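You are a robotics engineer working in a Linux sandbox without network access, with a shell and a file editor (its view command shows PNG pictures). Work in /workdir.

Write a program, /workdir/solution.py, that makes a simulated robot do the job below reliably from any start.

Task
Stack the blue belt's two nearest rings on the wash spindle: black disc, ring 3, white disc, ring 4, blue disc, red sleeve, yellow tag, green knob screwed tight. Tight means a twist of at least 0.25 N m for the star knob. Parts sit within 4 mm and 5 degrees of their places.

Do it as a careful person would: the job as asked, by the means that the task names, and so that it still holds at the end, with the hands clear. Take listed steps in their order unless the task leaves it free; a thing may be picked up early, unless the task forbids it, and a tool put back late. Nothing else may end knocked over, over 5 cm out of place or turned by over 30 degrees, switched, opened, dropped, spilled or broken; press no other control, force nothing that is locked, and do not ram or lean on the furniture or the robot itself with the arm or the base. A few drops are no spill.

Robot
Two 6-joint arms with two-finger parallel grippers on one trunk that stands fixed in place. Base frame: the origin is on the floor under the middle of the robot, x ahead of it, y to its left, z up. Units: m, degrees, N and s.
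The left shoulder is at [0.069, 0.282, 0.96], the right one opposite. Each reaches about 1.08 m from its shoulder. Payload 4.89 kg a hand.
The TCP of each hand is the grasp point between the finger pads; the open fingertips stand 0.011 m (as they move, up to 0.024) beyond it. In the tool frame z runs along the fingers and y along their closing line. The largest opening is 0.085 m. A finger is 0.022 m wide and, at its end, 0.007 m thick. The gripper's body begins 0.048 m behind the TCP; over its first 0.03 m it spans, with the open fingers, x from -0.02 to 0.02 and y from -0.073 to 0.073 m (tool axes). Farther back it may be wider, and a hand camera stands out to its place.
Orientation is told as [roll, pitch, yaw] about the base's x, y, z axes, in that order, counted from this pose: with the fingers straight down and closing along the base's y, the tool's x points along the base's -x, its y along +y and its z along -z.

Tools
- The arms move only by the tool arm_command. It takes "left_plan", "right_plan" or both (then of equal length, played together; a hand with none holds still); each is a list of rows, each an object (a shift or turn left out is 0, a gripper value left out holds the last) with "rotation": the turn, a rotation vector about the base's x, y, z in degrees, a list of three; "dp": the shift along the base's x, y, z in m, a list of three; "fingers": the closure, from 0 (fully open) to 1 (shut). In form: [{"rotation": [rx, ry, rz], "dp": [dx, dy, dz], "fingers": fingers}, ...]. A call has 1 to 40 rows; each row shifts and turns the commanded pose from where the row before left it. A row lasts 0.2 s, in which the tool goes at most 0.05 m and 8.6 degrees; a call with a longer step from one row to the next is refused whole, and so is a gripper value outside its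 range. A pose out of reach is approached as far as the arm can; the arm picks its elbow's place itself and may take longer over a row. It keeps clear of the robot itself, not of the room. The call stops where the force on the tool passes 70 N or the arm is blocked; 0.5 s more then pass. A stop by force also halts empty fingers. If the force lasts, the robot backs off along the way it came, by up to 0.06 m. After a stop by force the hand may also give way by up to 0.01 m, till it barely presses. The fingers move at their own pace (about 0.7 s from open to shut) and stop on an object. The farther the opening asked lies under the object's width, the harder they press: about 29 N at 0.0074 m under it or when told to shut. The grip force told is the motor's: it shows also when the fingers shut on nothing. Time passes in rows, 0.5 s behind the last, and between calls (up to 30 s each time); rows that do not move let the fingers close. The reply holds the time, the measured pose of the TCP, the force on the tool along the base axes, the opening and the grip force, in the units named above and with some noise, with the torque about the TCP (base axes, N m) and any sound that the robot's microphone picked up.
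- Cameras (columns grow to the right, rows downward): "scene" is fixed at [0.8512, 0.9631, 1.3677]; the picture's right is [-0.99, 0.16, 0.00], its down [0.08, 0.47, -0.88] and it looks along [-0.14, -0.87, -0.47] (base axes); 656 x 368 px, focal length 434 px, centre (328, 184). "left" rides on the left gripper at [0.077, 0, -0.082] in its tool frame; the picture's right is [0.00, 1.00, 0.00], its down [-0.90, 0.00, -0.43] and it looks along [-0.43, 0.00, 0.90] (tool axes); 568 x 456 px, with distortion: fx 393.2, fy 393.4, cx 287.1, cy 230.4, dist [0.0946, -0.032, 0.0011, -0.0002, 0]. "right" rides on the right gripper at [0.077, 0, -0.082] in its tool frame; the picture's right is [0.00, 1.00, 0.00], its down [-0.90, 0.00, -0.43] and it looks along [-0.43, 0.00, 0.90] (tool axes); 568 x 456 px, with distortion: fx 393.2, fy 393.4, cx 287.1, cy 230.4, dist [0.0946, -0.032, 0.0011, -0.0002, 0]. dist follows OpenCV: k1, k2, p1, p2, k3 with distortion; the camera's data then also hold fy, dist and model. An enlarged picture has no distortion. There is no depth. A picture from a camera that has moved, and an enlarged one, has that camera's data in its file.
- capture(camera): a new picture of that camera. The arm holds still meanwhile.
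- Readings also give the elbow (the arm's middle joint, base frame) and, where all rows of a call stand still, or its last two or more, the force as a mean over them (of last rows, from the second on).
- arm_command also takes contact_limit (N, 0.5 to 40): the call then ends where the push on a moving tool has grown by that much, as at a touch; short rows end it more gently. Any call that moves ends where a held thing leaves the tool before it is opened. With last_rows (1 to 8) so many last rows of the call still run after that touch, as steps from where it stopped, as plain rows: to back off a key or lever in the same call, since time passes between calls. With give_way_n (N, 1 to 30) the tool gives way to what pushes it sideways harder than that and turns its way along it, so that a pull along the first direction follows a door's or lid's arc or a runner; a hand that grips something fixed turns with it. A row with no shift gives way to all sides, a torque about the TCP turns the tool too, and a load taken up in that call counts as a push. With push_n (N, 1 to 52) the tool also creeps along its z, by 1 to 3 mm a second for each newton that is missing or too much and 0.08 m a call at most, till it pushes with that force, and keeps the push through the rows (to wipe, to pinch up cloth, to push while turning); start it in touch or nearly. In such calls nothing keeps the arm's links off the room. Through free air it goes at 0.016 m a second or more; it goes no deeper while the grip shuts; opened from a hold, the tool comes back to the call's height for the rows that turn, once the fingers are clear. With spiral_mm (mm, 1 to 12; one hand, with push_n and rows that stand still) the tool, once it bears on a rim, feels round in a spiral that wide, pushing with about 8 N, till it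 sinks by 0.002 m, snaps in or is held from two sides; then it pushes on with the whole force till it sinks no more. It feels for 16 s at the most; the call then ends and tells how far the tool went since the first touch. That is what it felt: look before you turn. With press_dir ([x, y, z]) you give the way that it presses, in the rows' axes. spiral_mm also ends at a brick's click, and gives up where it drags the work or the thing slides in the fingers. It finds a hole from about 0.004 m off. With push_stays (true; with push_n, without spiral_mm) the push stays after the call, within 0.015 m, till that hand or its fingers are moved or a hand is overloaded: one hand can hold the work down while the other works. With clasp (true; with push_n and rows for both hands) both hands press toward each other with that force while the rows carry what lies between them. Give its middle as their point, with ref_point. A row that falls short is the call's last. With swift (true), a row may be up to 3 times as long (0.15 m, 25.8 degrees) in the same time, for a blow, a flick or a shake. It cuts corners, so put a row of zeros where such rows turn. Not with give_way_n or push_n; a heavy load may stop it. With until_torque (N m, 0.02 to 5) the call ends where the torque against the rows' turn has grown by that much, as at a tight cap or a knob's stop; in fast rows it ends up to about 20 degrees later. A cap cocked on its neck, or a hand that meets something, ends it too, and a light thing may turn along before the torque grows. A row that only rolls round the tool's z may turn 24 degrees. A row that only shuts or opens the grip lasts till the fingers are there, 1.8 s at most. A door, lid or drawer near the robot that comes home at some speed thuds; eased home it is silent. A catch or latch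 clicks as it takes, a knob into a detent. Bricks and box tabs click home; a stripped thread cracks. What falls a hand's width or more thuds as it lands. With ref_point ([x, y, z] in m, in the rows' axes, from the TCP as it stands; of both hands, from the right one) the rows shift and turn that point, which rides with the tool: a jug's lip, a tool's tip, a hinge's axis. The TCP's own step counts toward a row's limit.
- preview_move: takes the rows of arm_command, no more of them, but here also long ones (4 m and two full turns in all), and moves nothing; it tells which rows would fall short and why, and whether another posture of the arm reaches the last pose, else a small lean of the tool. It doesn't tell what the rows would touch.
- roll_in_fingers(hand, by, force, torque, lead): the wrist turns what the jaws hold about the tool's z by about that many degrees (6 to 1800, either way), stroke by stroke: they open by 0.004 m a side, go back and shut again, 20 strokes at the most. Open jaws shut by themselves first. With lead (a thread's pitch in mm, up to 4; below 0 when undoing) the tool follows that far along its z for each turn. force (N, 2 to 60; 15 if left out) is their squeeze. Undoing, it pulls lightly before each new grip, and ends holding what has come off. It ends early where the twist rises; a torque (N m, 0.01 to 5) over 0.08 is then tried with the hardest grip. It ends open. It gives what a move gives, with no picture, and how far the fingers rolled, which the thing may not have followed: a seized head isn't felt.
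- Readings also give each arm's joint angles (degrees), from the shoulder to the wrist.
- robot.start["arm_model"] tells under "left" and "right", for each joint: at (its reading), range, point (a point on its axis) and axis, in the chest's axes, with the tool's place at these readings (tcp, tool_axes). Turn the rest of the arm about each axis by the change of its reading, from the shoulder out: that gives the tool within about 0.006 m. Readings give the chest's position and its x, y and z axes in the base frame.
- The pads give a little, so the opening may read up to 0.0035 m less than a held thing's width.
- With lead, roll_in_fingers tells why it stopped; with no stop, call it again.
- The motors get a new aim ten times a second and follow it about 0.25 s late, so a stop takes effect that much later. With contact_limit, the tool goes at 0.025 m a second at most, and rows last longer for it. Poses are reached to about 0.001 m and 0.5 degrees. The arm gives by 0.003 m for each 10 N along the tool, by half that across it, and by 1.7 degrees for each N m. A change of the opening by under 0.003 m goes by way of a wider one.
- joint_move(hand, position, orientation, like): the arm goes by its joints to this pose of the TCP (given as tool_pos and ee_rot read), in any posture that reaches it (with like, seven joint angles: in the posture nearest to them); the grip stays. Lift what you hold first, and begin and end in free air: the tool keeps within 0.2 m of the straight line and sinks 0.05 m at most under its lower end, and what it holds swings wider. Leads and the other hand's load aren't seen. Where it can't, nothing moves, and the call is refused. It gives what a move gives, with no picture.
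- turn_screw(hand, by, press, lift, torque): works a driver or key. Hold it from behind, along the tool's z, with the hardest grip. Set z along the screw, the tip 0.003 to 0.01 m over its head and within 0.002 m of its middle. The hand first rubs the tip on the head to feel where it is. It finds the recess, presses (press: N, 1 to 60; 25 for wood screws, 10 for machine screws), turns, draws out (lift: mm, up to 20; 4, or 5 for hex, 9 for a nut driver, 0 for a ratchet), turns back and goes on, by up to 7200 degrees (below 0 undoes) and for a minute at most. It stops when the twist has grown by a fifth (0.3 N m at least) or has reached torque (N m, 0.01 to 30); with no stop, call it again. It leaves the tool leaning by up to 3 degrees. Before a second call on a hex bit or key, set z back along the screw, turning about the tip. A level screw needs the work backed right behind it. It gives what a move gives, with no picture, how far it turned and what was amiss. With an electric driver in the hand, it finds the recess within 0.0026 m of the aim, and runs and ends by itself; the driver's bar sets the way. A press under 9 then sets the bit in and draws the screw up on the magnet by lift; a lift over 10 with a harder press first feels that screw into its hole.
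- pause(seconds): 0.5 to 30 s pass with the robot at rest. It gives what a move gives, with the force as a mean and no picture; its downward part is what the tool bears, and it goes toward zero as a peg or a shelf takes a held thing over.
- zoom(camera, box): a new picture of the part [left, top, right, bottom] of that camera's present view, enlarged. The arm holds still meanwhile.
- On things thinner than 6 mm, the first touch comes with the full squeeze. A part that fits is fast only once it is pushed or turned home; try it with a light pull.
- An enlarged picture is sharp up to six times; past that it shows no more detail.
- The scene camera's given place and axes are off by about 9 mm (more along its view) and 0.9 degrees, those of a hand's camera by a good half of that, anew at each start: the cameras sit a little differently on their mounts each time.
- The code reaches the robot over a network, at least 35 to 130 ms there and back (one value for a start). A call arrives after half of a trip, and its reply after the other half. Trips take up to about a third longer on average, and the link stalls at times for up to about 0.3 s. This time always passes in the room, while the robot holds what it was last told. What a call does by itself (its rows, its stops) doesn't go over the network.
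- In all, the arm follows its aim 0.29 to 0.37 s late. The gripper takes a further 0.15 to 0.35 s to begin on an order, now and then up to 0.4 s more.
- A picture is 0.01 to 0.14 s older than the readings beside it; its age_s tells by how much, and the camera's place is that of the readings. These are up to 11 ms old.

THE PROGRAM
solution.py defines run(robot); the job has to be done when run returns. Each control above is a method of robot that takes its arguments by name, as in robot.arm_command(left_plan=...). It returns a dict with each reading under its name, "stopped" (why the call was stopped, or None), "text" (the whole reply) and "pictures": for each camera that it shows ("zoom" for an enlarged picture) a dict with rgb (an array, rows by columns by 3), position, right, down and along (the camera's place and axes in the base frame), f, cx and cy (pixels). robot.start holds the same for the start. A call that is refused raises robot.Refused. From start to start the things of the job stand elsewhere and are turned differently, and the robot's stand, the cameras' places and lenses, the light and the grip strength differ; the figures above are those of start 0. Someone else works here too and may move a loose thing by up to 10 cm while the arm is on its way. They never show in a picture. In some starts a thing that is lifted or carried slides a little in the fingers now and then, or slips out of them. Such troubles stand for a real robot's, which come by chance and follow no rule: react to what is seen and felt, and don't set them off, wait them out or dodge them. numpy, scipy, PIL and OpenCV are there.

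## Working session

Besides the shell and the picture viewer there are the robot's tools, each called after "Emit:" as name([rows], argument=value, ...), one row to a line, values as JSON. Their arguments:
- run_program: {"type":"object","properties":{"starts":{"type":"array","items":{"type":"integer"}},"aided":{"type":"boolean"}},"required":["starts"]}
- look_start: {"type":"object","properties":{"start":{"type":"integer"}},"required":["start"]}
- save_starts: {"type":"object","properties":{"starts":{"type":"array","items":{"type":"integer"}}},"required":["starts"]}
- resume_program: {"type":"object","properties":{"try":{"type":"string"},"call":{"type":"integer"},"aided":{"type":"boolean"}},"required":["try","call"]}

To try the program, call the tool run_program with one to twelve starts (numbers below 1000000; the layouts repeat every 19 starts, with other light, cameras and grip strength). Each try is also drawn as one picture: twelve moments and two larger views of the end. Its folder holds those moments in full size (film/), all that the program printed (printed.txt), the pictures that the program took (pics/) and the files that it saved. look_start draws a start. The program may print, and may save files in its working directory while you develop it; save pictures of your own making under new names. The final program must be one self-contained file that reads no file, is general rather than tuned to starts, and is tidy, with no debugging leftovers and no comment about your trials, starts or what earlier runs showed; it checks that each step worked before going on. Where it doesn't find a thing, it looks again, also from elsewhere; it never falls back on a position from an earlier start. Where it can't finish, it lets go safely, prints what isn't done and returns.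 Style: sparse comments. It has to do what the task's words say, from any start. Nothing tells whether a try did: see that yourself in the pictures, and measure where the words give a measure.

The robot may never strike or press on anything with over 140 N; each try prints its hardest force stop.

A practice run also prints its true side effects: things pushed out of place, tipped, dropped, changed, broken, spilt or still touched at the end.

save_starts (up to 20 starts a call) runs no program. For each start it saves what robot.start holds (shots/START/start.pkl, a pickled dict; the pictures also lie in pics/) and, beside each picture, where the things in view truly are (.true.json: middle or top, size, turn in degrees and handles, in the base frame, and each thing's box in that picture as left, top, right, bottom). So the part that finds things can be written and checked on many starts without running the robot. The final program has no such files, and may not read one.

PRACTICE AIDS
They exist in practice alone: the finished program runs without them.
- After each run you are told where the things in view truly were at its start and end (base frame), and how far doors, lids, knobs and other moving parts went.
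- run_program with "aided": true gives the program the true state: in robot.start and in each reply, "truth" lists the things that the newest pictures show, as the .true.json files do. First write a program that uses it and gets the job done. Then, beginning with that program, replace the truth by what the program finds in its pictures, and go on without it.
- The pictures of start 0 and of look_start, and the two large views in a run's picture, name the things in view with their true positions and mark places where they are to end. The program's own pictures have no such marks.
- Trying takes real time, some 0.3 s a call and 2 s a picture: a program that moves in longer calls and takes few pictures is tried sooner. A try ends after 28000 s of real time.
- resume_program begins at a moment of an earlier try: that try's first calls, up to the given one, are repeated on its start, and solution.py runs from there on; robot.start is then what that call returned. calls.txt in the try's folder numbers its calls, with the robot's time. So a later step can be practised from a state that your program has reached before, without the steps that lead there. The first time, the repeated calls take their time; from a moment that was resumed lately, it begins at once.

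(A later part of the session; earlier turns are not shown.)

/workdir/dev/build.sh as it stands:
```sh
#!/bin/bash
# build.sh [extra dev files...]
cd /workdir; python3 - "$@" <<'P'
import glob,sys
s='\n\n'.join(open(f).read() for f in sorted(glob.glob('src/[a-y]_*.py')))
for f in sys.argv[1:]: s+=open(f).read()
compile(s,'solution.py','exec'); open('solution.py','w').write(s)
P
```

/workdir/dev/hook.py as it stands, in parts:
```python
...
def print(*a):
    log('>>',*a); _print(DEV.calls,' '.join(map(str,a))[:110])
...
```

View /workdir/runs/019_start100/film.png

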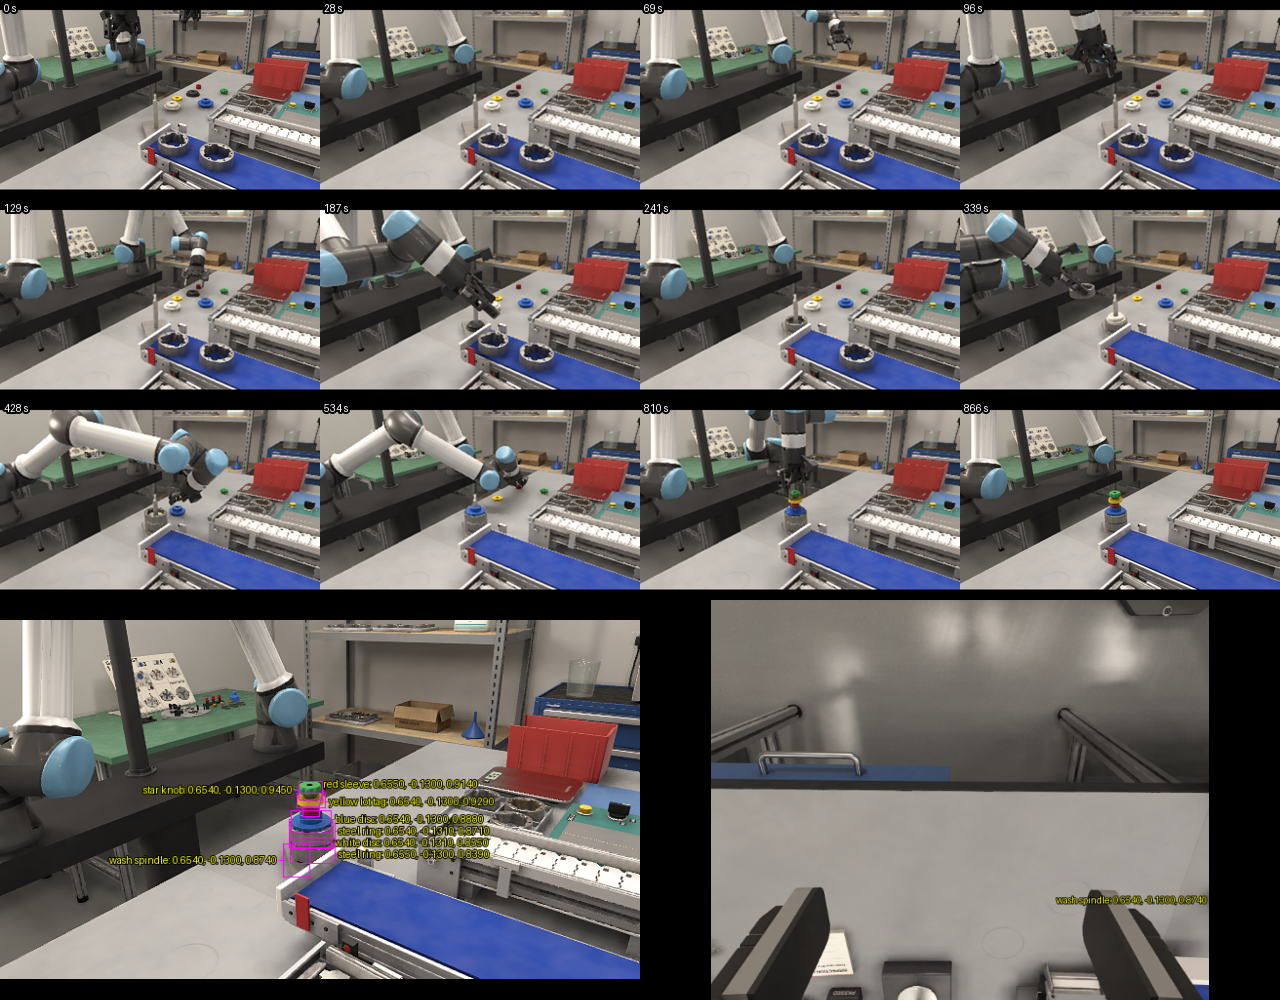

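```bash
cd /workdir; ls runs/019_start100 runs/019_start100/film; ls runs/019_start100/pics | head -8; head -c 1200 runs/019_start100/calls.txt; echo; grep -n -B3 -A3 "left the tool" runs/019_start100/calls.txt | cut -c1-260
```

```text
runs/019_start100:
calls.txt
film
film.png
pics
printed.txt
solution.py

runs/019_start100/film:
00_0s.png
01_28s.png
02_69s.png
03_96s.png
04_129s.png
05_187s.png
06_241s.png
07_339s.png
08_428s.png
09_534s.png
10_810s.png
11_866s.png
000_left.json
000_left.png
000_right.json
000_right.png
000_scene.json
000_scene.png
006_right.json
006_right.png
1 1.6 s arm_command
2 2.6 s arm_command
3 6.3 s arm_command
4 8.7 s arm_command
5 8.7 s capture
6 12.5 s arm_command
7 15.8 s arm_command
8 15.9 s capture
9 21.0 s arm_command
10 21.1 s capture
11 27.8 s arm_command
12 31.9 s arm_command
13 32.0 s capture
14 37.1 s arm_command
15 37.2 s capture
16 43.0 s arm_command
17 48.0 s arm_command
18 48.0 s capture
19 50.2 s arm_command
20 50.2 s capture
21 53.6 s arm_command
22 53.6 s capture
23 57.2 s arm_command
24 57.2 s capture
25 60.0 s arm_command
26 60.0 s capture
27 63.6 s arm_command
28 63.6 s capture
29 67.0 s arm_command
30 67.0 s capture
31 69.2 s arm_command
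32 69.2 s capture
33 76.0 s arm_command
34 80.5 s arm_command
35 80.6 s capture
36 82.8 s arm_command
37 82.8 s capture
38 86.2 s arm_command
39 86.2 s capture
40 89.7 s arm_command
41 89.8 s capture
42 92.5 s arm_command
43 92.6 s capture
44 96.2 s arm_command
45 96.2 s capture
46 99.6 s arm_command
47 99.6 s capture
48 101.8 s arm_command
49 101.8 s capture
50 108.6 s arm_command
51 108.6 s capture
52 110.7 s arm_command
53 110.7 s capture
54 110.8 s zoom
55 115.7 s arm_command
56 120.1 s arm_command
57 121.6 s arm_command
58 121.7 s capture
59 129.4 s arm_command
60 129.
```

```bash
cd /workdir; cat runs/019_start100/pics/006_right.json | head -c 600; echo; for s in 100 101 102 103 106 108; do echo $s $(ls runs/019_start$s/pics/*.png | wc -l); done; grep -H -B2 -A6 "left the" runs/01[567]*/log.txt | cut -c6-200 | grep -v "spindle 0\|load sup" | head -90
```

```text
{"position": [0.5747, -0.2694, 1.2584], "right": [0.0005, 1.0, -0.0013], "down": [0.8632, 0.0003, 0.5048], "along": [0.5048, -0.0013, -0.8632], "f": 393.2, "cx": 287.1, "cy": 230.4, "fy": 393.4, "dist": [0.0946, -0.032, 0.0011, -0.0002, 0], "model": "radial", "age_s": 0.087}
100 87
101 87
102 82
103 82
106 81
108 86
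015_start12/log.txt-[138 304] TAKE ring 4 right 45 135 155 relay None
015_start12/log.txt-[149 328]   took True err [-0.0, 0.1, -0.7] tilt 0 0.0798 [-0.8, 0.9, 2.0]
015_start12/log.txt:[151 333]   ! arm_command stopped in row 14 (right hand): the held thing left the tool; the commanded pose is now the measured one []
015_start12/log.txt:[151 333] >> Trying again: stopped in row 14 (right hand): the held thing left the tool; the commanded pose is now the measured one.
015_start12/log.txt-[158 343]   on spindle ring 4 None sup 0.30 err [-0.1, -0.1, 31.3] tilt 0
015_start12/log.txt-[160 346]   MOVED {'ring 4': ([-83.4, 31.8, -0.0], 'err [-0.5, -0.1, -0.7] tilt 0')}
015_start12/log.txt-[160 346] TAKE ring 4 right 45 -135 -125 relay None
015_start12/log.txt-[171 368]   took True err [-0.3, -0.3, -0.7] tilt 0 0.0798 [-0.8, 0.1, -0.4]

015_start18/log.txt-[219 466] TAKE yellow tag left 45 -165 -170 relay None
015_start18/log.txt-[228 490]   took True err [0.2, -0.3, -0.6] tilt 0 0.0466 [-0.4, 0.4, 0.4]
015_start18/log.txt:[230 495]   ! arm_command stopped in row 10 (left hand): the held thing left the tool; the commanded pose is now the measured one []
015_start18/log.txt:[230 495] >> Trying again: stopped in row 10 (left hand): the held thing left the tool; the commanded pose is now the measured one.
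015_start18/log.txt-[240 515]   on spindle yellow tag None sup 0.17 err [239.2, -238.1, 123.4] tilt 0
015_start18/log.txt-[242 517]   MOVED {'yellow tag': ([11.4, -25.1, -0.0], 'err [-0.4, 0.6, -0.6] tilt 0')}
015_start18/log.txt-[242 517] TAKE yellow tag right 45 -175 160 relay None
015_start18/log.txt-[254 544]   took True err [-0.7, 0.2, -0.6] tilt 0 0.0475 [0.5, -0.4, -0.1]

015_start4/log.txt-[75 155] TAKE ring 3 right 45 80 100 relay None
015_start4/log.txt-[86 181]   took True err [0.5, 0.4, -0.5] tilt 0 0.0796 [-0.4, 1.2, 0.2]
015_start4/log.txt:[88 185]   ! arm_command stopped in row 9 (right hand): the held thing left the tool; the commanded pose is now the measured one []
015_start4/log.txt:[88 185] >> Trying again: stopped in row 9 (right hand): the held thing left the tool; the commanded pose is now the measured one.
015_start4/log.txt-[95 195]   on spindle ring 3 None sup 0.17 err [-224.8, 138.7, -54.6] tilt 0
015_start4/log.txt-[97 198]   MOVED {'ring 3': ([9.4, -1.8, 0.0], 'err [-0.1, 0.6, -0.5] tilt 0')}
015_start4/log.txt-[97 198] TAKE ring 3 right 45 85 105 relay None
015_start4/log.txt-[106 217]   took True err [-0.1, 0.6, -0.5] tilt 0 0.0799 [-1.1, 0.9, 1.0]

015_start4/log.txt-[256 531] TAKE green knob left 0 -155 175 relay None
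015_start4/log.txt-[264 557]   took True err [0.7, 0.1, -0.6] tilt 0 0.0398 [0.2, 1.2, 0.5]
015_start4/log.txt:[266 562]   ! arm_command stopped in row 10 (left hand): the held thing left the tool; the commanded pose is now the measured one ['heard: thud']
015_start4/log.txt:[266 562] >> Trying again: stopped in row 10 (left hand): the held thing left the tool; the commanded pose is now the measured one.
015_start4/log.txt-[273 578]   on spindle green knob None sup 0.20 err [114.7, -352.6, 133.4] tilt 0
015_start4/log.txt-[276 586]   MOVED {'green knob': ([-12.7, 16.0, 0.0], 'err [1.0, 0.1, -0.6] tilt 0')}
015_start4/log.txt-[276 586] TAKE green knob right 0 -180 150 relay None
015_start4/log.txt-[285 613]   took True err [0.6, -0.5, -0.6] tilt 0 0.0399 [0.1, -0.4, 0.3]

015_start8/log.txt-[149 324] TAKE ring 4 right 45 150 165 relay None
015_start8/log.txt-[160 351]   took True err [-0.3, -1.0, -0.8] tilt 0 0.08 [0.5, 3.4, 3.1]
015_start8/log.txt:[162 354]   ! arm_command stopped in row 5 (right hand): the held thing left the tool; the commanded pose is now the measured one []
015_start8/log.txt:[162 354] >> Trying again: stopped in row 5 (right hand): the held thing left the tool; the commanded pose is now the measured one.
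015_start8/log.txt-[169 366]   on spindle ring 4 None sup 0.23 err [0.7, -1.4, 31.2] tilt 0
015_start8/log.txt-[171 369] TAKE ring 4 right 45 150 165 relay None
015_start8/log.txt-[183 393]   took True err [-0.1, -0.4, -0.8] tilt 0 0.0797 [-0.3, -0.5, -1.0]

016_start15/log.txt-[165 362] TAKE blue disc left 45 125 95 relay None
016_start15/log.txt-[177 391]   took True err [-0.0, 0.1, -0.8] tilt 0 0.0392 [1.0, -0.4, 0.2]
016_start15/log.txt:[178 393]   ! arm_command stopped in row 6 (left hand): the held thing left the tool; the commanded pose is now the measured one []
016_start15/log.txt-[178 393]   touch h 23.8 off [36.5, 343.5] F [0.3, 0.0, 0.1] lim 15
016_start15/log.txt-[178 393] >> Trying again: the blue disc did not come free.
016_start15/log.txt-[188 412]   on spindle blue disc None sup 0.41 err [-37.2, -343.8, 71.2] tilt 0
016_start15/log.txt-[191 420] TAKE blue disc left 45 125 95 relay None
016_start15/log.txt-[200 442]   took True err [-0.2, 0.3, -0.8] tilt 0 0.0389 [-0.2, -0.5, 0.4]

017_start23/log.txt-[114 238] TAKE white disc left 45 -90 -115 relay None
017_start23/log.txt-[122 263]   took True err [-0.7, 0.1, -0.9] tilt 0 0.0557 [0.5, 0.5, 0.8]
017_start23/log.txt:[123 265]   ! arm_command stopped in row 6 (left hand): the held thing left the tool; the commanded pose is now the measured one []
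017_start23/log.txt-[123 265]   touch h 24.6 off [-6.5, 327.2] F [0.3, -0.3, 0.3] lim 15
017_start23/log.txt:[123 265] >> Trying again: the white disc left the fingers.
017_start23/log.txt-[133 289] TAKE white disc left 45 105 70 relay None
017_start23/log.txt-[141 311]   took True err [-0.1, 0.4, -0.9] tilt 0 0.0558 [-0.1, 1.0, 2.8]
017_start23/log.txt-[147 325]   touch h 126.1 off [0.0, 0.7] F [-0.1, 0.5, -1.1] lim 4

017_start26/log.txt-[155 328] TAKE blue disc left 45 145 115 relay None
017_start26/log.txt-[165 355]   took True err [0.1, -0.2, -0.9] tilt 0 0.0391 [0.4, 0.7, 0.3]
017_start26/log.txt:[167 360]   ! arm_command stopped in row 15 (left hand): the held thing left the tool; the commanded pose is now the measured one ['heard: thud']
017_start26/log.txt:[167 360] >> Trying again: stopped in row 15 (left hand): the held thing left the tool; the commanded pose is now the measured one.
017_start26/log.txt-[177 386]   MOVED {'blue disc': ([-13.6, -65.8, -0.0], 'err [-0.4, -0.0, -0.9] tilt 0')}
017_start26/log.txt-[177 386] TAKE blue disc right 45 -60 -80 relay None
017_start26/log.txt-[192 418]   took True err [-0.3, 0.0, -0.9] tilt 0 0.04 [-0.7, -0.4, 2.9]
```

```bash
cd /workdir; cat > dev/t27.py <<'E'
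import glob,re,sys,collections
R=[]
for f in sorted(glob.glob('runs/%s*/log.txt'%sys.argv[1])):
    d=None
    for l in open(f):
        m=re.search(r'DROP (\w+ \w+) row (\d+) h (\d+) moved \[(.*), (.*)\]',l)
        if m: d=(m[1],int(m[2]),int(m[3]),round((float(m[4])**2+float(m[5])**2)**.5))
        if 'RESULT' in l and d:
            t=re.search(r'found.*tilt (\d+)',l); ok=bool(t) and (int(t[1])<4)
            e=re.search(r'err \[(.*), (.*), (.*)\]',l); ok=ok and bool(e) and max(abs(float(x)) for x in e.groups())<4
            R.append((*d,ok,l.split('RESULT')[1].strip()[:110],f[9:-8])); d=None
for lo,hi in((5,8),(9,12),(13,16),(17,30)):
    x=[r for r in R if lo<=r[1]<=hi]; print('rows',lo,hi,sum(r[4] for r in x),len(x))
for lo,hi in((0,60),(61,90),(91,120),(121,150),(151,300)):
    x=[r for r in R if lo<=r[2]<=hi]; print('h',lo,hi,sum(r[4] for r in x),len(x))
for n in sorted({r[0] for r in R}):
    x=[r for r in R if r[0]==n]; print(n,sum(r[4] for r in x),len(x))
for r in R:
    if not r[4]: print(r[6],r[1:4],r[5])
E
python3 dev/t27.py 018
```

```text
rows 5 8 37 50
rows 9 12 25 40
rows 13 16 22 46
rows 17 30 0 0
h 0 60 6 12
h 61 90 21 26
h 91 120 6 12
h 121 150 12 22
h 151 300 39 64
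black disc 13 18
blue disc 15 20
green knob 12 18
red sleeve 10 17
ring 3 5 14
ring 4 4 14
white disc 14 19
yellow tag 11 16
start0 (15, 65, 270) black disc LOST the black disc was not found again ['(0.21, [0.75, 0.081, 0.818], 16)']
start0 (15, 189, 278) ring 3 LOST the ring 3 was not found again ['(0.11, [1.045, -0.21, 0.893], 0)', '(0.2, [0.762, -0.119, 0.833],
start0 (13, 48, 260) red sleeve found err [0.9, 0.6, -0.7] tilt 180 z 799.3
start0 (10, 168, 80) blue disc found err [-3.2, -4.6, -0.9] tilt 0 z 799.3
start0 (11, 171, 89) red sleeve found err [0.3, 0.0, -0.7] tilt 180 z 799.3
start0 (16, 184, 157) green knob LOST the green knob was not found again ['(0.08, [0.785, 0.237, 0.816], 50)']
start0 (10, 169, 61) ring 4 found err [1.2, 0.1, -0.7] tilt 180 z 799.3
start1 (8, 140, 74) white disc found err [-0.8, -0.3, -3.7] tilt 7 z 799.3
start1 (16, 189, 291) ring 4 LOST the ring 4 was not found again ['(0.12, [0.789, -0.145, 0.893], 0)', '(0.28, [0.697, 0.03, 0.83], 
start1 (15, 183, 175) blue disc found err [0.4, 0.3, -4.0] tilt 6 z 799.3
start1 (16, 183, 160) white disc found err [0.6, 0.9, -0.7] tilt 180 z 799.3
start1 (11, 108, 183) yellow tag found err [1.6, 2.2, -11.7] tilt 31 z 799.3
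start13 (11, 167, 168) ring 3 found err [-6.4, 3.5, -14.0] tilt 160 z 799.0
start13 (13, 199, 95) red sleeve found err [-0.3, 0.6, -1.0] tilt 180 z 799.0
start13 (14, 64, 279) yellow tag found err [0.8, 3.1, -10.0] tilt 24 z 799.0
start13 (13, 125, 158) white disc found err [0.4, -0.8, -1.0] tilt 180 z 799.0
start13 (15, 167, 270) ring 4 LOST the ring 4 was not found again ['(0.18, [0.615, -0.338, 0.813], 0)', '(0.25, [0.548, -0.283, 0.826
start13 (14, 65, 271) blue disc found err [-6.3, -3.9, -13.3] tilt 44 z 799.0
start13 (6, 153, 1) red sleeve found err [0.2, 0.4, -1.0] tilt 180 z 799.0
start13 (16, 199, 154) black disc found err [1.3, 1.7, -6.0] tilt 9 z 799.0
start13 (7, 134, 82) blue disc found err [1.0, 2.0, -4.3] tilt 8 z 799.0
start13 (7, 168, 1) green knob found err [-2.0, 0.4, -6.0] tilt 50 z 799.0
start17 (7, 115, 153) ring 3 found err [4.0, -1.9, -9.0] tilt 13 z 879.0
start17 (16, 129, 317) ring 4 found err [2.1, -1.8, -1.0] tilt 180 z 799.0
start17 (8, 34, 144) red sleeve LOST the red sleeve was not found again ['(0.1, [0.799, 0.029, 0.813], 90)']
start17 (16, 48, 337) yellow tag found err [3.2, 1.1, -10.0] tilt 24 z 799.0
start17 (6, 150, 22) white disc LOST the white disc was not found again ['(0.05, [0.744, -0.141, 0.825], 26)']
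start17 (6, 109, 88) ring 4 found err [1.4, -0.7, -1.0] tilt 180 z 799.0
start17 (5, 49, 107) blue disc found err [1.3, 3.3, -8.2] tilt 17 z 799.0
start17 (7, 140, 56) green knob found err [1.8, -1.4, -1.0] tilt 180 z 799.0
start17 (7, 116, 61) ring 4 found err [0.8, -0.9, -1.0] tilt 180 z 799.0
start2 (14, 143, 259) ring 3 found err [0.0, -1.8, -11.6] tilt 18 z 799.4
start2 (12, 114, 249) ring 4 LOST the ring 4 was not found again ['(0.17, [0.822, -0.257, 0.905], 18)', '(0.29, [0.706, -0.237, 0.82
start2 (9, 117, 114) black disc LOST the black disc was not found again ['(0.11, [0.776, -0.02, 0.818], 16)']
start2 (8, 169, 18) ring 3 found err [-1.1, -0.1, -0.5] tilt 180 z 799.5
start2 (15, 129, 232) red sleeve LOST the red sleeve was not found again ['(0.24, [0.681, -0.054, 0.813], 90)']
start2 (10, 65, 183) yellow tag found err [0.1, 1.0, -10.5] tilt 27 z 799.5
start4 (14, 189, 235) ring 3 found err [2.5, 3.4, -12.7] tilt 19 z 799.3
start4 (12, 130, 238) ring 4 found err [2.4, -0.5, -11.7] tilt 17 z 879.3
start4 (9, 167, 85) yellow tag found err [3.7, 0.2, -18.7] tilt 0 z 799.3
start6 (15, 50, 302) black disc found err [1.1, -3.8, -11.6] tilt 20 z 799.4
start6 (10, 127, 209) ring 4 LOST the ring 4 was not found again ['(0.12, [0.875, -0.343, 0.914], 38)', '(0.13, [0.869, -0.307, 0.89
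start6 (16, 50, 312) red sleeve LOST the red sleeve was not found again ['(0.36, [0.633, -0.153, 0.813], 90)']
start6 (14, 199, 113) black disc found err [1.2, 1.1, -9.6] tilt 16 z 799.4
start6 (12, 199, 77) green knob LOST the green knob was not found again ['(1.79, [-1.118, 0.477, 0.011], 0)']
start8 (10, 189, 170) ring 3 found err [0.8, -1.4, -1.0] tilt 180 z 799.0
start8 (14, 190, 254) ring 4 LOST the ring 4 was not found again ['(0.33, [0.693, -0.014, 0.825], 19)', '(0.34, [0.571, -0.234, 0.81
start8 (14, 199, 107) green knob found err [-0.2, 0.3, -1.0] tilt 180 z 799.0
start8 (14, 169, 156) ring 3 found err [1.0, 0.6, -7.0] tilt 180 z 799.0
start8 (11, 168, 154) white disc LOST the white disc was not found again ['(0.18, [0.754, -0.002, 0.829], 55)']
start8 (11, 197, 58) green knob found err [-0.3, -0.2, -1.0] tilt 180 z 799.0
start8 (8, 65, 128) ring 3 found err [0.4, -0.1, -1.0] tilt 180 z 799.0
```

```bash
cd /workdir; cp solution.py dev/solution_019.py; dev/build.sh dev/hook.py dev/x2.py
```

```text
(no output)
```

Emit:
run_program(starts=[110,111,112,113,114,115,116,117,118,119,120,121], aided=true)

```text
start 110: the program ran to its end; ended at 702 s after 266 calls; force stops 0; side effects: none; picture: runs/020_start110/film.png
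truly, at the start (base frame, m): wash spindle middle [0.591, -0.189, 0.874], turned -108.0 degrees; black disc middle [0.48, -0.035, 0.809], turned 103.0 degrees; white disc middle [0.639, -0.031, 0.815], turned -12.0 degrees; blue disc middle [0.628, 0.154, 0.816], turned -100.0 degrees; red sleeve middle [0.633, 0.362, 0.81], turned -15.0 degrees; yellow lot tag middle [0.496, 0.094, 0.805], turned 167.0 degrees; steel ring middle [0.789, -0.265, 0.893], turned -22.0 degrees; steel ring middle [0.895, -0.26, 0.893], turned -65.0 degrees; star knob middle [0.602, 0.267, 0.811], turned -22.0 degrees; steel ring middle [0.759, 0.293, 0.818], turned -90.0 degrees; bench scale tare button middle [0.724, 0.415, 0.819], slid to -0.0 (shut 0.0, open 0.002); parts tray middle [0.805, 0.2, 0.809], turned -90.0 degrees; steel ring middle [0.852, 0.293, 0.818], turned -39.0 degrees; steel ring middle [0.852, 0.2, 0.818], turned -22.0 degrees; bench scale middle [0.81, 0.47, 0.809], turned -90.0 degrees
truly, at the end (base frame, m): wash spindle middle [0.591, -0.189, 0.874], turned -108.0 degrees; black disc middle [0.592, -0.189, 0.829], turned 82.0 degrees; white disc middle [0.592, -0.189, 0.855], turned -22.0 degrees; blue disc middle [0.592, -0.189, 0.888], turned -130.0 degrees; red sleeve middle [0.592, -0.189, 0.914], turned -66.0 degrees; yellow lot tag middle [0.592, -0.189, 0.929], turned 138.0 degrees; steel ring middle [0.592, -0.189, 0.839], turned 3.0 degrees; steel ring middle [0.593, -0.189, 0.871], turned -50.0 degrees; star knob middle [0.591, -0.189, 0.945], turned -99.0 degrees
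truly, parts that move: bench scale tare button slides from 0 (shut) to 2 (open) mm: -0 at the start, -0 to -0 on the way, -0 at the end; gauge block drawer slides from 0 (shut) to 360 (open) mm: 0 at the start, 0 to 0 on the way, 0 at the end; demagnetiser pulse button slides from 0 (shut) to 4 (open) mm: -0 at the start, -0 to -0 on the way, -0 at the end; demagnetiser switch turns from 0 (shut) to 60 (open) degrees: 0 at the start, 0 to 0 on the way, 0 at the end
266 All parts are stacked and the knob is tight.

start 111: the program ran to its end; ended at 822 s after 286 calls; force stops 0; side effects: none; picture: runs/020_start111/film.png
truly, at the start (base frame, m): wash spindle middle [0.738, -0.094, 0.874], turned -1.0 degrees; black disc middle [0.584, 0.159, 0.809], turned 84.0 degrees; white disc middle [0.697, 0.061, 0.815], turned -19.0 degrees; blue disc middle [0.73, 0.189, 0.816], turned -113.0 degrees; red sleeve middle [0.685, 0.386, 0.81], turned 115.0 degrees; yellow lot tag middle [0.573, 0.303, 0.805], turned -61.0 degrees; steel ring middle [0.92, -0.258, 0.893], turned -21.0 degrees; steel ring middle [1.044, -0.256, 0.893], turned -152.0 degrees; star knob middle [0.659, 0.31, 0.811], turned -137.0 degrees
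truly, at the end (base frame, m): wash spindle middle [0.739, -0.094, 0.874], turned -1.0 degrees; white disc middle [0.739, -0.094, 0.855], turned -30.0 degrees; blue disc middle [0.739, -0.094, 0.888], turned -134.0 degrees; red sleeve middle [0.738, -0.094, 0.914], turned 80.0 degrees; yellow lot tag middle [0.739, -0.094, 0.929], turned -86.0 degrees; steel ring middle [0.74, -0.094, 0.839], turned -6.0 degrees; steel ring middle [0.739, -0.094, 0.871], turned -143.0 degrees; star knob middle [0.739, -0.094, 0.945], turned 160.0 degrees
truly, parts that move: bench scale tare button slides from 0 (shut) to 2 (open) mm: -0 at the start, -0 to -0 on the way, -0 at the end; gauge block drawer slides from 0 (shut) to 360 (open) mm: 0 at the start, 0 to 0 on the way, 0 at the end; demagnetiser pulse button slides from 0 (shut) to 4 (open) mm: -0 at the start, -0 to -0 on the way, -0 at the end; demagnetiser switch turns from 0 (shut) to 60 (open) degrees: 0 at the start, 0 to 0 on the way, 0 at the end
286 All parts are stacked and the knob is tight.

start 112: the program ran to its end; ended at 834 s after 301 calls; force stops 0; side effects: none; picture: runs/020_start112/film.png
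truly, at the start (base frame, m): wash spindle middle [0.74, -0.242, 0.874], turned 32.0 degrees; black disc middle [0.651, -0.106, 0.809], turned -112.0 degrees; white disc middle [0.79, -0.089, 0.815], turned 110.0 degrees; blue disc middle [0.684, 0.148, 0.816], turned -60.0 degrees; red sleeve middle [0.814, 0.125, 0.81], turned 126.0 degrees; yellow lot tag middle [0.68, 0.299, 0.805], turned -106.0 degrees; steel ring middle [0.961, -0.339, 0.893], turned 2.0 degrees; steel ring middle [1.11, -0.384, 0.893], turned 5.0 degrees; star knob middle [0.798, 0.302, 0.811], turned -169.0 degrees
truly, at the end (base frame, m): wash spindle middle [0.74, -0.242, 0.874], turned 32.0 degrees; black disc middle [0.74, -0.242, 0.829], turned -118.0 degrees; white disc middle [0.739, -0.242, 0.855], turned 102.0 degrees; blue disc middle [0.74, -0.242, 0.888], turned -90.0 degrees; red sleeve middle [0.74, -0.241, 0.914], turned 48.0 degrees; yellow lot tag middle [0.739, -0.241, 0.929], turned -147.0 degrees; steel ring middle [0.739, -0.242, 0.839], turned 7.0 degrees; steel ring middle [0.739, -0.243, 0.871], turned 54.0 degrees; star knob middle [0.74, -0.242, 0.945], turned 100.0 degrees
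truly, parts that move: bench scale tare button slides from 0 (shut) to 2 (open) mm: -0 at the start, -0 to -0 on the way, -0 at the end; gauge block drawer slides from 0 (shut) to 360 (open) mm: 0 at the start, 0 to 0 on the way, 0 at the end; demagnetiser pulse button slides from 0 (shut) to 4 (open) mm: -0 at the start, -0 to -0 on the way, -0 at the end; height gauge zero button slides from 0 (shut) to 4 (open) mm: -0 at the start, -0 to -0 on the way, -0 at the end; ramp roller turns from 0 (shut) to 360 (open) degrees: 0 at the start, 0 to 0 on the way, 0 at the end; ramp roller turns from 0 (shut) to 360 (open) degrees: 0 at the start, 0 to 0 on the way, 0 at the end; ramp roller turns from 0 (shut) to 360 (open) degrees: 0 at the start, 0 to 0 on the way, 0 at the end; ramp roller turns from 0 (shut) to 360 (open) degrees: 0 at the start, 0 to 0 on the way, 0 at the end
301 All parts are stacked and the knob is tight.

start 113: the program ran to its end; ended at 846 s after 292 calls; force stops 0; side effects: none; picture: runs/020_start113/film.png
truly, at the start (base frame, m): wash spindle middle [0.803, -0.171, 0.874], turned 142.0 degrees; black disc middle [0.621, -0.096, 0.809], turned 29.0 degrees; white disc middle [0.697, 0.016, 0.815], turned 53.0 degrees; blue disc middle [0.67, 0.161, 0.816], turned -119.0 degrees; red sleeve middle [0.543, 0.159, 0.81], turned 141.0 degrees; yellow lot tag middle [0.552, 0.092, 0.805], turned 94.0 degrees; steel ring middle [0.826, -0.336, 0.893], turned -41.0 degrees; steel ring middle [1.026, -0.328, 0.893], turned -57.0 degrees; star knob middle [0.637, 0.307, 0.811], turned 113.0 degrees; steel ring middle [0.809, 0.243, 0.818], turned -90.0 degrees; bench scale tare button middle [0.774, 0.365, 0.819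], slid to -0.0 (shut 0.0, open 0.002); parts tray middle [0.855, 0.15, 0.809], turned -90.0 degrees
truly, at the end (base frame, m): wash spindle middle [0.803, -0.171, 0.874], turned 142.0 degrees; black disc middle [0.803, -0.171, 0.829], turned 5.0 degrees; white disc middle [0.803, -0.171, 0.855], turned 38.0 degrees; blue disc middle [0.803, -0.171, 0.888], turned -148.0 degrees; red sleeve middle [0.803, -0.171, 0.914], turned 117.0 degrees; yellow lot tag middle [0.803, -0.171, 0.929], turned 69.0 degrees; steel ring middle [0.803, -0.17, 0.839], turned 4.0 degrees; steel ring middle [0.803, -0.171, 0.871], turned -28.0 degrees; star knob middle [0.803, -0.171, 0.945], turned 50.0 degrees
truly, parts that move: bench scale tare button slides from 0 (shut) to 2 (open) mm: -0 at the start, -0 to -0 on the way, -0 at the end; gauge block drawer slides from 0 (shut) to 360 (open) mm: 0 at the start, 0 to 0 on the way, 0 at the end; demagnetiser pulse button slides from 0 (shut) to 4 (open) mm: -0 at the start, -0 to -0 on the way, -0 at the end; gauge platen slides from 0 (shut) to 55 (open) mm: -0 at the start, -0 to -0 on the way, -0 at the end; ramp roller turns from 0 (shut) to 360 (open) degrees: 0 at the start, 0 to 0 on the way, 0 at the end; demagnetiser switch turns from 0 (shut) to 60 (open) degrees: 0 at the start, 0 to 0 on the way, 0 at the end
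61 Trying again: the black disc is not where it was.
292 All parts are stacked and the knob is tight.

start 114: the program ran to its end; ended at 824 s after 312 calls; force stops 0; side effects: none; picture: runs/020_start114/film.png
truly, at the start (base frame, m): wash spindle middle [0.756, -0.109, 0.874], turned 116.0 degrees; black disc middle [0.605, 0.231, 0.809], turned -125.0 degrees; white disc middle [0.688, 0.065, 0.815], turned -25.0 degrees; blue disc middle [0.738, 0.184, 0.816], turned 145.0 degrees; red sleeve middle [0.689, 0.284, 0.81], turned 128.0 degrees; yellow lot tag middle [0.673, 0.451, 0.805], turned -177.0 degrees; steel ring middle [0.938, -0.208, 0.893], turned -17.0 degrees; steel ring middle [1.045, -0.21, 0.893], turned -65.0 degrees; star knob middle [0.788, 0.357, 0.811], turned 154.0 degrees
truly, at the end (base frame, m): wash spindle middle [0.805, -0.034, 0.874], turned 112.0 degrees; black disc middle [0.804, -0.034, 0.829], turned -146.0 degrees; white disc middle [0.805, -0.034, 0.855], turned -35.0 degrees; blue disc middle [0.804, -0.034, 0.888], turned 132.0 degrees; red sleeve middle [0.805, -0.033, 0.914], turned 102.0 degrees; yellow lot tag middle [0.805, -0.034, 0.929], turned 148.0 degrees; steel ring middle [0.805, -0.034, 0.839], turned -2.0 degrees; steel ring middle [0.805, -0.034, 0.871], turned -50.0 degrees; star knob middle [0.805, -0.034, 0.945], turned 82.0 degrees
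truly, parts that move: bench scale tare button slides from 0 (shut) to 2 (open) mm: -0 at the start, -0 to -0 on the way, -0 at the end; gauge block drawer slides from 0 (shut) to 360 (open) mm: 0 at the start, 0 to 0 on the way, 0 at the end; demagnetiser pulse button slides from 0 (shut) to 4 (open) mm: -0 at the start, -0 to -0 on the way, -0 at the end; gauge platen slides from 0 (shut) to 55 (open) mm: -0 at the start, -0 to -0 on the way, -0 at the end; demagnetiser switch turns from 0 (shut) to 60 (open) degrees: 0 at the start, 0 to 0 on the way, 0 at the end
169 Trying again: the ring 4 left the fingers.
312 All parts are stacked and the knob is tight.

start 115: the program ran to its end; ended at 841 s after 310 calls; force stops 0; side effects: none; picture: runs/020_start115/film.png
truly, at the start (base frame, m): wash spindle middle [0.666, -0.019, 0.874], turned 170.0 degrees; black disc middle [0.491, 0.167, 0.809], turned -22.0 degrees; white disc middle [0.635, 0.144, 0.815], turned -82.0 degrees; blue disc middle [0.628, 0.322, 0.816], turned -95.0 degrees; red sleeve middle [0.602, 0.487, 0.81], turned 148.0 degrees; yellow lot tag middle [0.518, 0.418, 0.805], turned 68.0 degrees; steel ring middle [0.797, -0.151, 0.893], turned -19.0 degrees; steel ring middle [0.904, -0.163, 0.893], turned -69.0 degrees; star knob middle [0.539, 0.261, 0.811], turned -78.0 degrees; steel ring middle [0.759, 0.393, 0.818], turned -90.0 degrees; bench scale tare button middle [0.724, 0.515, 0.819], slid to -0.0 (shut 0.0, open 0.002); parts tray middle [0.805, 0.3, 0.809], turned -90.0 degrees; steel ring middle [0.852, 0.393, 0.818], turned -39.0 degrees; steel ring middle [0.852, 0.3, 0.818], turned -22.0 degrees; bench scale middle [0.81, 0.57, 0.809],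 turned -90.0 degrees
truly, at the end (base frame, m): wash spindle middle [0.666, -0.019, 0.874], turned 170.0 degrees; black disc middle [0.666, -0.019, 0.829], turned -33.0 degrees; white disc middle [0.667, -0.019, 0.855], turned -91.0 degrees; blue disc middle [0.666, -0.02, 0.888], turned -121.0 degrees; red sleeve middle [0.666, -0.02, 0.914], turned 97.0 degrees; yellow lot tag middle [0.666, -0.019, 0.929], turned 32.0 degrees; steel ring middle [0.667, -0.019, 0.839], turned -5.0 degrees; steel ring middle [0.667, -0.019, 0.871], turned -54.0 degrees; star knob middle [0.666, -0.019, 0.945], turned -142.0 degrees
truly, parts that move: bench scale tare button slides from 0 (shut) to 2 (open) mm: -0 at the start, -0 to -0 on the way, -0 at the end; gauge block drawer slides from 0 (shut) to 360 (open) mm: 0 at the start, 0 to 0 on the way, 0 at the end; demagnetiser pulse button slides from 0 (shut) to 4 (open) mm: -0 at the start, -0 to -0 on the way, -0 at the end; ramp roller turns from 0 (shut) to 360 (open) degrees: 0 at the start, 0 to 0 on the way, 0 at the end; gauge platen slides from 0 (shut) to 55 (open) mm: -0 at the start, -0 to -0 on the way, -0 at the end
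60 Trying again: the black disc is not where it was.
107 Trying again: the ring 3 left the fingers.
310 All parts are stacked and the knob is tight.

start 116: the program ran to its end; ended at 759 s after 291 calls; force stops 0; side effects: none; picture: runs/020_start116/film.png
truly, at the start (base frame, m): wash spindle middle [0.717, -0.145, 0.874], turned 43.0 degrees; black disc middle [0.69, 0.084, 0.809], turned -142.0 degrees; white disc middle [0.805, -0.007, 0.815], turned -15.0 degrees; blue disc middle [0.734, 0.217, 0.816], turned -123.0 degrees; red sleeve middle [0.597, 0.332, 0.81], turned -170.0 degrees; yellow lot tag middle [0.606, 0.223, 0.805], turned -92.0 degrees; steel ring middle [0.901, -0.256, 0.893], turned -18.0 degrees; steel ring middle [0.995, -0.26, 0.893], turned -65.0 degrees; star knob middle [0.693, 0.349, 0.811], turned 105.0 degrees; bench scale tare button middle [0.824, 0.415, 0.819], slid to -0.0 (shut 0.0, open 0.002); steel ring middle [0.859, 0.293, 0.818], turned -90.0 degrees
truly, at the end (base frame, m): wash spindle middle [0.717, -0.145, 0.874], turned 43.0 degrees; black disc middle [0.717, -0.145, 0.829], turned -157.0 degrees; white disc middle [0.717, -0.145, 0.855], turned -25.0 degrees; blue disc middle [0.717, -0.146, 0.888], turned -153.0 degrees; red sleeve middle [0.716, -0.146, 0.914], turned 145.0 degrees; yellow lot tag middle [0.717, -0.145, 0.929], turned -131.0 degrees; steel ring middle [0.717, -0.145, 0.839], turned -3.0 degrees; steel ring middle [0.717, -0.145, 0.871], turned -60.0 degrees; star knob middle [0.717, -0.145, 0.945], turned 36.0 degrees
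truly, parts that move: bench scale tare button slides from 0 (shut) to 2 (open) mm: -0 at the start, -0 to -0 on the way, -0 at the end; gauge block drawer slides from 0 (shut) to 360 (open) mm: 0 at the start, 0 to 0 on the way, 0 at the end; demagnetiser pulse button slides from 0 (shut) to 4 (open) mm: -0 at the start, -0 to -0 on the way, -0 at the end; gauge platen slides from 0 (shut) to 55 (open) mm: -0 at the start, -0 to -0 on the way, -0 at the end
218 Trying again: the yellow tag is not where it was.
291 All parts are stacked and the knob is tight.

start 117: the program ran to its end; ended at 806 s after 311 calls; force stops 0; side effects: none; picture: runs/020_start117/film.png
truly, at the start (base frame, m): wash spindle middle [0.829, -0.049, 0.874], turned 131.0 degrees; black disc middle [0.555, 0.174, 0.809], turned -145.0 degrees; white disc middle [0.615, 0.05, 0.815], turned 161.0 degrees; blue disc middle [0.743, 0.213, 0.816], turned -75.0 degrees; red sleeve middle [0.752, 0.387, 0.81], turned 59.0 degrees; yellow lot tag middle [0.75, 0.121, 0.805], turned 148.0 degrees; steel ring middle [0.9, -0.206, 0.893], turned -17.0 degrees; steel ring middle [0.995, -0.21, 0.893], turned -65.0 degrees; star knob middle [0.643, 0.3, 0.811], turned -81.0 degrees
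truly, at the end (base frame, m): wash spindle middle [0.829, -0.049, 0.874], turned 131.0 degrees; blue disc middle [0.829, -0.049, 0.888], turned -90.0 degrees; red sleeve middle [0.829, -0.049, 0.914], turned 24.0 degrees; yellow lot tag middle [0.828, -0.049, 0.929], turned 139.0 degrees; steel ring middle [0.829, -0.049, 0.839], turned -7.0 degrees; steel ring middle [0.829, -0.049, 0.871], turned -50.0 degrees; star knob middle [0.829, -0.049, 0.945], turned -154.0 degrees
truly, parts that move: bench scale tare button slides from 0 (shut) to 2 (open) mm: -0 at the start, -0 to -0 on the way, -0 at the end; gauge block drawer slides from 0 (shut) to 360 (open) mm: 0 at the start, 0 to 0 on the way, 0 at the end; demagnetiser pulse button slides from 0 (shut) to 4 (open) mm: -0 at the start, -0 to -0 on the way, -0 at the end; gauge platen slides from 0 (shut) to 55 (open) mm: -0 at the start, -0 to -0 on the way, -0 at the end; demagnetiser switch turns from 0 (shut) to 60 (open) degrees: 0 at the start, 0 to 0 on the way, 0 at the end
311 All parts are stacked and the knob is tight.

start 118: the program ran to its end; ended at 760 s after 275 calls; force stops 0; side effects: none; picture: runs/020_start118/film.png
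truly, at the start (base frame, m): wash spindle middle [0.583, -0.071, 0.874], turned 62.0 degrees; black disc middle [0.506, 0.135, 0.809], turned -36.0 degrees; white disc middle [0.578, 0.255, 0.815], turned 8.0 degrees; blue disc middle [0.621, 0.416, 0.816], turned -179.0 degrees; red sleeve middle [0.52, 0.35, 0.81], turned -179.0 degrees; yellow lot tag middle [0.63, 0.125, 0.805], turned 170.0 degrees; steel ring middle [0.799, -0.208, 0.893], turned -16.0 degrees; steel ring middle [0.983, -0.174, 0.893], turned -60.0 degrees; star knob middle [0.482, 0.265, 0.811], turned 78.0 degrees; steel ring middle [0.759, 0.343, 0.818], turned -90.0 degrees
truly, at the end (base frame, m): wash spindle middle [0.583, -0.071, 0.874], turned 62.0 degrees; white disc middle [0.583, -0.071, 0.855], turned -17.0 degrees; blue disc middle [0.583, -0.071, 0.888], turned 134.0 degrees; red sleeve middle [0.583, -0.072, 0.914], turned 130.0 degrees; yellow lot tag middle [0.583, -0.072, 0.929], turned 160.0 degrees; steel ring middle [0.584, -0.071, 0.839], turned 4.0 degrees; steel ring middle [0.583, -0.072, 0.871], turned -49.0 degrees; star knob middle [0.583, -0.071, 0.945], turned 0.0 degrees
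truly, parts that move: bench scale tare button slides from 0 (shut) to 2 (open) mm: -0 at the start, -0 to -0 on the way, -0 at the end; gauge block drawer slides from 0 (shut) to 360 (open) mm: 0 at the start, 0 to 0 on the way, 0 at the end; demagnetiser pulse button slides from 0 (shut) to 4 (open) mm: -0 at the start, -0 to -0 on the way, -0 at the end; demagnetiser switch turns from 0 (shut) to 60 (open) degrees: 0 at the start, 0 to 0 on the way, 0 at the end
275 All parts are stacked and the knob is tight.

start 119: the program ran to its end; ended at 968 s after 356 calls; force stops 0; side effects: none; picture: runs/020_start119/film.png
truly, at the start (base frame, m): wash spindle middle [0.654, -0.13, 0.874], turned 141.0 degrees; black disc middle [0.572, 0.27, 0.809], turned 152.0 degrees; white disc middle [0.586, 0.067, 0.815], turned 83.0 degrees; blue disc middle [0.69, 0.181, 0.816], turned -71.0 degrees; red sleeve middle [0.55, 0.368, 0.81], turned 86.0 degrees; yellow lot tag middle [0.542, 0.174, 0.805], turned -109.0 degrees; steel ring middle [0.829, -0.273, 0.893], turned 12.0 degrees; steel ring middle [0.945, -0.26, 0.893], turned -65.0 degrees; star knob middle [0.693, 0.372, 0.811], turned -46.0 degrees; steel ring middle [0.809, 0.293, 0.818], turned -90.0 degrees; bench scale tare button middle [0.774, 0.415, 0.819], slid to -0.0 (shut 0.0, open 0.002); parts tray middle [0.855, 0.2, 0.809], turned -90.0 degrees; steel ring middle [0.902, 0.293, 0.818], turned -39.0 degrees; steel ring middle [0.902, 0.2, 0.818], turned -22.0 degrees; bench scale middle [0.86, 0.47, 0.809], turned -90.0 degrees
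truly, at the end (base frame, m): wash spindle middle [0.654, -0.13, 0.874], turned 141.0 degrees; white disc middle [0.654, -0.131, 0.855], turned 68.0 degrees; blue disc middle [0.655, -0.131, 0.888], turned -97.0 degrees; red sleeve middle [0.654, -0.13, 0.914], turned 46.0 degrees; yellow lot tag middle [0.655, -0.13, 0.929], turned -135.0 degrees; steel ring middle [0.654, -0.13, 0.839], turned 27.0 degrees; steel ring middle [0.655, -0.13, 0.871], turned -55.0 degrees; star knob middle [0.654, -0.13, 0.945], turned -117.0 degrees
truly, parts that move: bench scale tare button slides from 0 (shut) to 2 (open) mm: -0 at the start, -0 to -0 on the way, -0 at the end; gauge block drawer slides from 0 (shut) to 360 (open) mm: 0 at the start, 0 to 0 on the way, 0 at the end; gauge platen slides from 0 (shut) to 55 (open) mm: -0 at the start, -0 to -0 on the way, -0 at the end
356 All parts are stacked and the knob is tight.

start 120: the program ran to its end; ended at 891 s after 347 calls; force stops 0; side effects: none; picture: runs/020_start120/film.png
truly, at the start (base frame, m): wash spindle middle [0.688, -0.264, 0.874], turned 2.0 degrees; black disc middle [0.612, 0.33, 0.809], turned 71.0 degrees; white disc middle [0.65, -0.001, 0.815], turned -110.0 degrees; blue disc middle [0.725, 0.272, 0.816], turned 14.0 degrees; red sleeve middle [0.606, 0.206, 0.81], turned 119.0 degrees; yellow lot tag middle [0.744, 0.013, 0.805], turned 139.0 degrees; steel ring middle [0.907, -0.31, 0.893], turned -20.0 degrees; steel ring middle [0.995, -0.311, 0.893], turned -65.0 degrees; star knob middle [0.638, 0.137, 0.811], turned -62.0 degrees
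truly, at the end (base frame, m): wash spindle middle [0.688, -0.264, 0.874], turned 2.0 degrees; white disc middle [0.688, -0.265, 0.855], turned -129.0 degrees; blue disc middle [0.689, -0.265, 0.888], turned -28.0 degrees; red sleeve middle [0.688, -0.265, 0.914], turned 90.0 degrees; yellow lot tag middle [0.689, -0.264, 0.929], turned 94.0 degrees; steel ring middle [0.688, -0.264, 0.839], turned 25.0 degrees; steel ring middle [0.689, -0.264, 0.871], turned -60.0 degrees; star knob middle [0.688, -0.264, 0.945], turned -126.0 degrees
truly, parts that move: bench scale tare button slides from 0 (shut) to 2 (open) mm: -0 at the start, -0 to -0 on the way, -0 at the end; gauge block drawer slides from 0 (shut) to 360 (open) mm: 0 at the start, 0 to 0 on the way, 0 at the end; height gauge zero button slides from 0 (shut) to 4 (open) mm: -0 at the start, -0 to -0 on the way, -0 at the end; gauge platen slides from 0 (shut) to 55 (open) mm: -0 at the start, -0 to -0 on the way, -0 at the end
129 Trying again: stopped in row 22 (right hand): the held thing left the tool; the commanded pose is now the meas
176 Trying again: stopped in row 3 (right hand): the held thing left the tool; the commanded pose is now the measu
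246 Trying again: the red sleeve is not where it was.
347 All parts are stacked and the knob is tight.

start 121: the program ran to its end; ended at 748 s after 281 calls; force stops 0; side effects: none; picture: runs/020_start121/film.png
truly, at the start (base frame, m): wash spindle middle [0.614, -0.048, 0.874], turned -45.0 degrees; black disc middle [0.586, 0.156, 0.809], turned 57.0 degrees; white disc middle [0.77, 0.047, 0.815], turned -84.0 degrees; blue disc middle [0.655, 0.27, 0.816], turned -114.0 degrees; red sleeve middle [0.496, 0.164, 0.81], turned -20.0 degrees; yellow lot tag middle [0.56, 0.328, 0.805], turned 83.0 degrees; steel ring middle [0.851, -0.203, 0.893], turned -20.0 degrees; steel ring middle [0.977, -0.205, 0.893], turned -68.0 degrees; star knob middle [0.581, 0.401, 0.811], turned 12.0 degrees; steel ring middle [0.809, 0.343, 0.818], turned -90.0 degrees
truly, at the end (base frame, m): wash spindle middle [0.614, -0.048, 0.874], turned -45.0 degrees; black disc middle [0.614, -0.048, 0.829], turned 43.0 degrees; white disc middle [0.614, -0.048, 0.855], turned -82.0 degrees; blue disc middle [0.614, -0.048, 0.888], turned -140.0 degrees; red sleeve middle [0.614, -0.048, 0.914], turned -40.0 degrees; yellow lot tag middle [0.614, -0.048, 0.929], turned 43.0 degrees; steel ring middle [0.614, -0.047, 0.839], turned -5.0 degrees; steel ring middle [0.614, -0.048, 0.871], turned -52.0 degrees; star knob middle [0.614, -0.048, 0.945], turned -55.0 degrees
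truly, parts that move: bench scale tare button slides from 0 (shut) to 2 (open) mm: -0 at the start, -0 to -0 on the way, -0 at the end; gauge block drawer slides from 0 (shut) to 360 (open) mm: 0 at the start, 0 to 0 on the way, 0 at the end; height gauge zero button slides from 0 (shut) to 4 (open) mm: -0 at the start, -0 to -0 on the way, -0 at the end; demagnetiser pulse button slides from 0 (shut) to 4 (open) mm: -0 at the start, -0 to -0 on the way, -0 at the end; demagnetiser switch turns from 0 (shut) to 60 (open) degrees: 0 at the start, 0 to 0 on the way, 0 at the end
281 All parts are stacked and the knob is tight.
```

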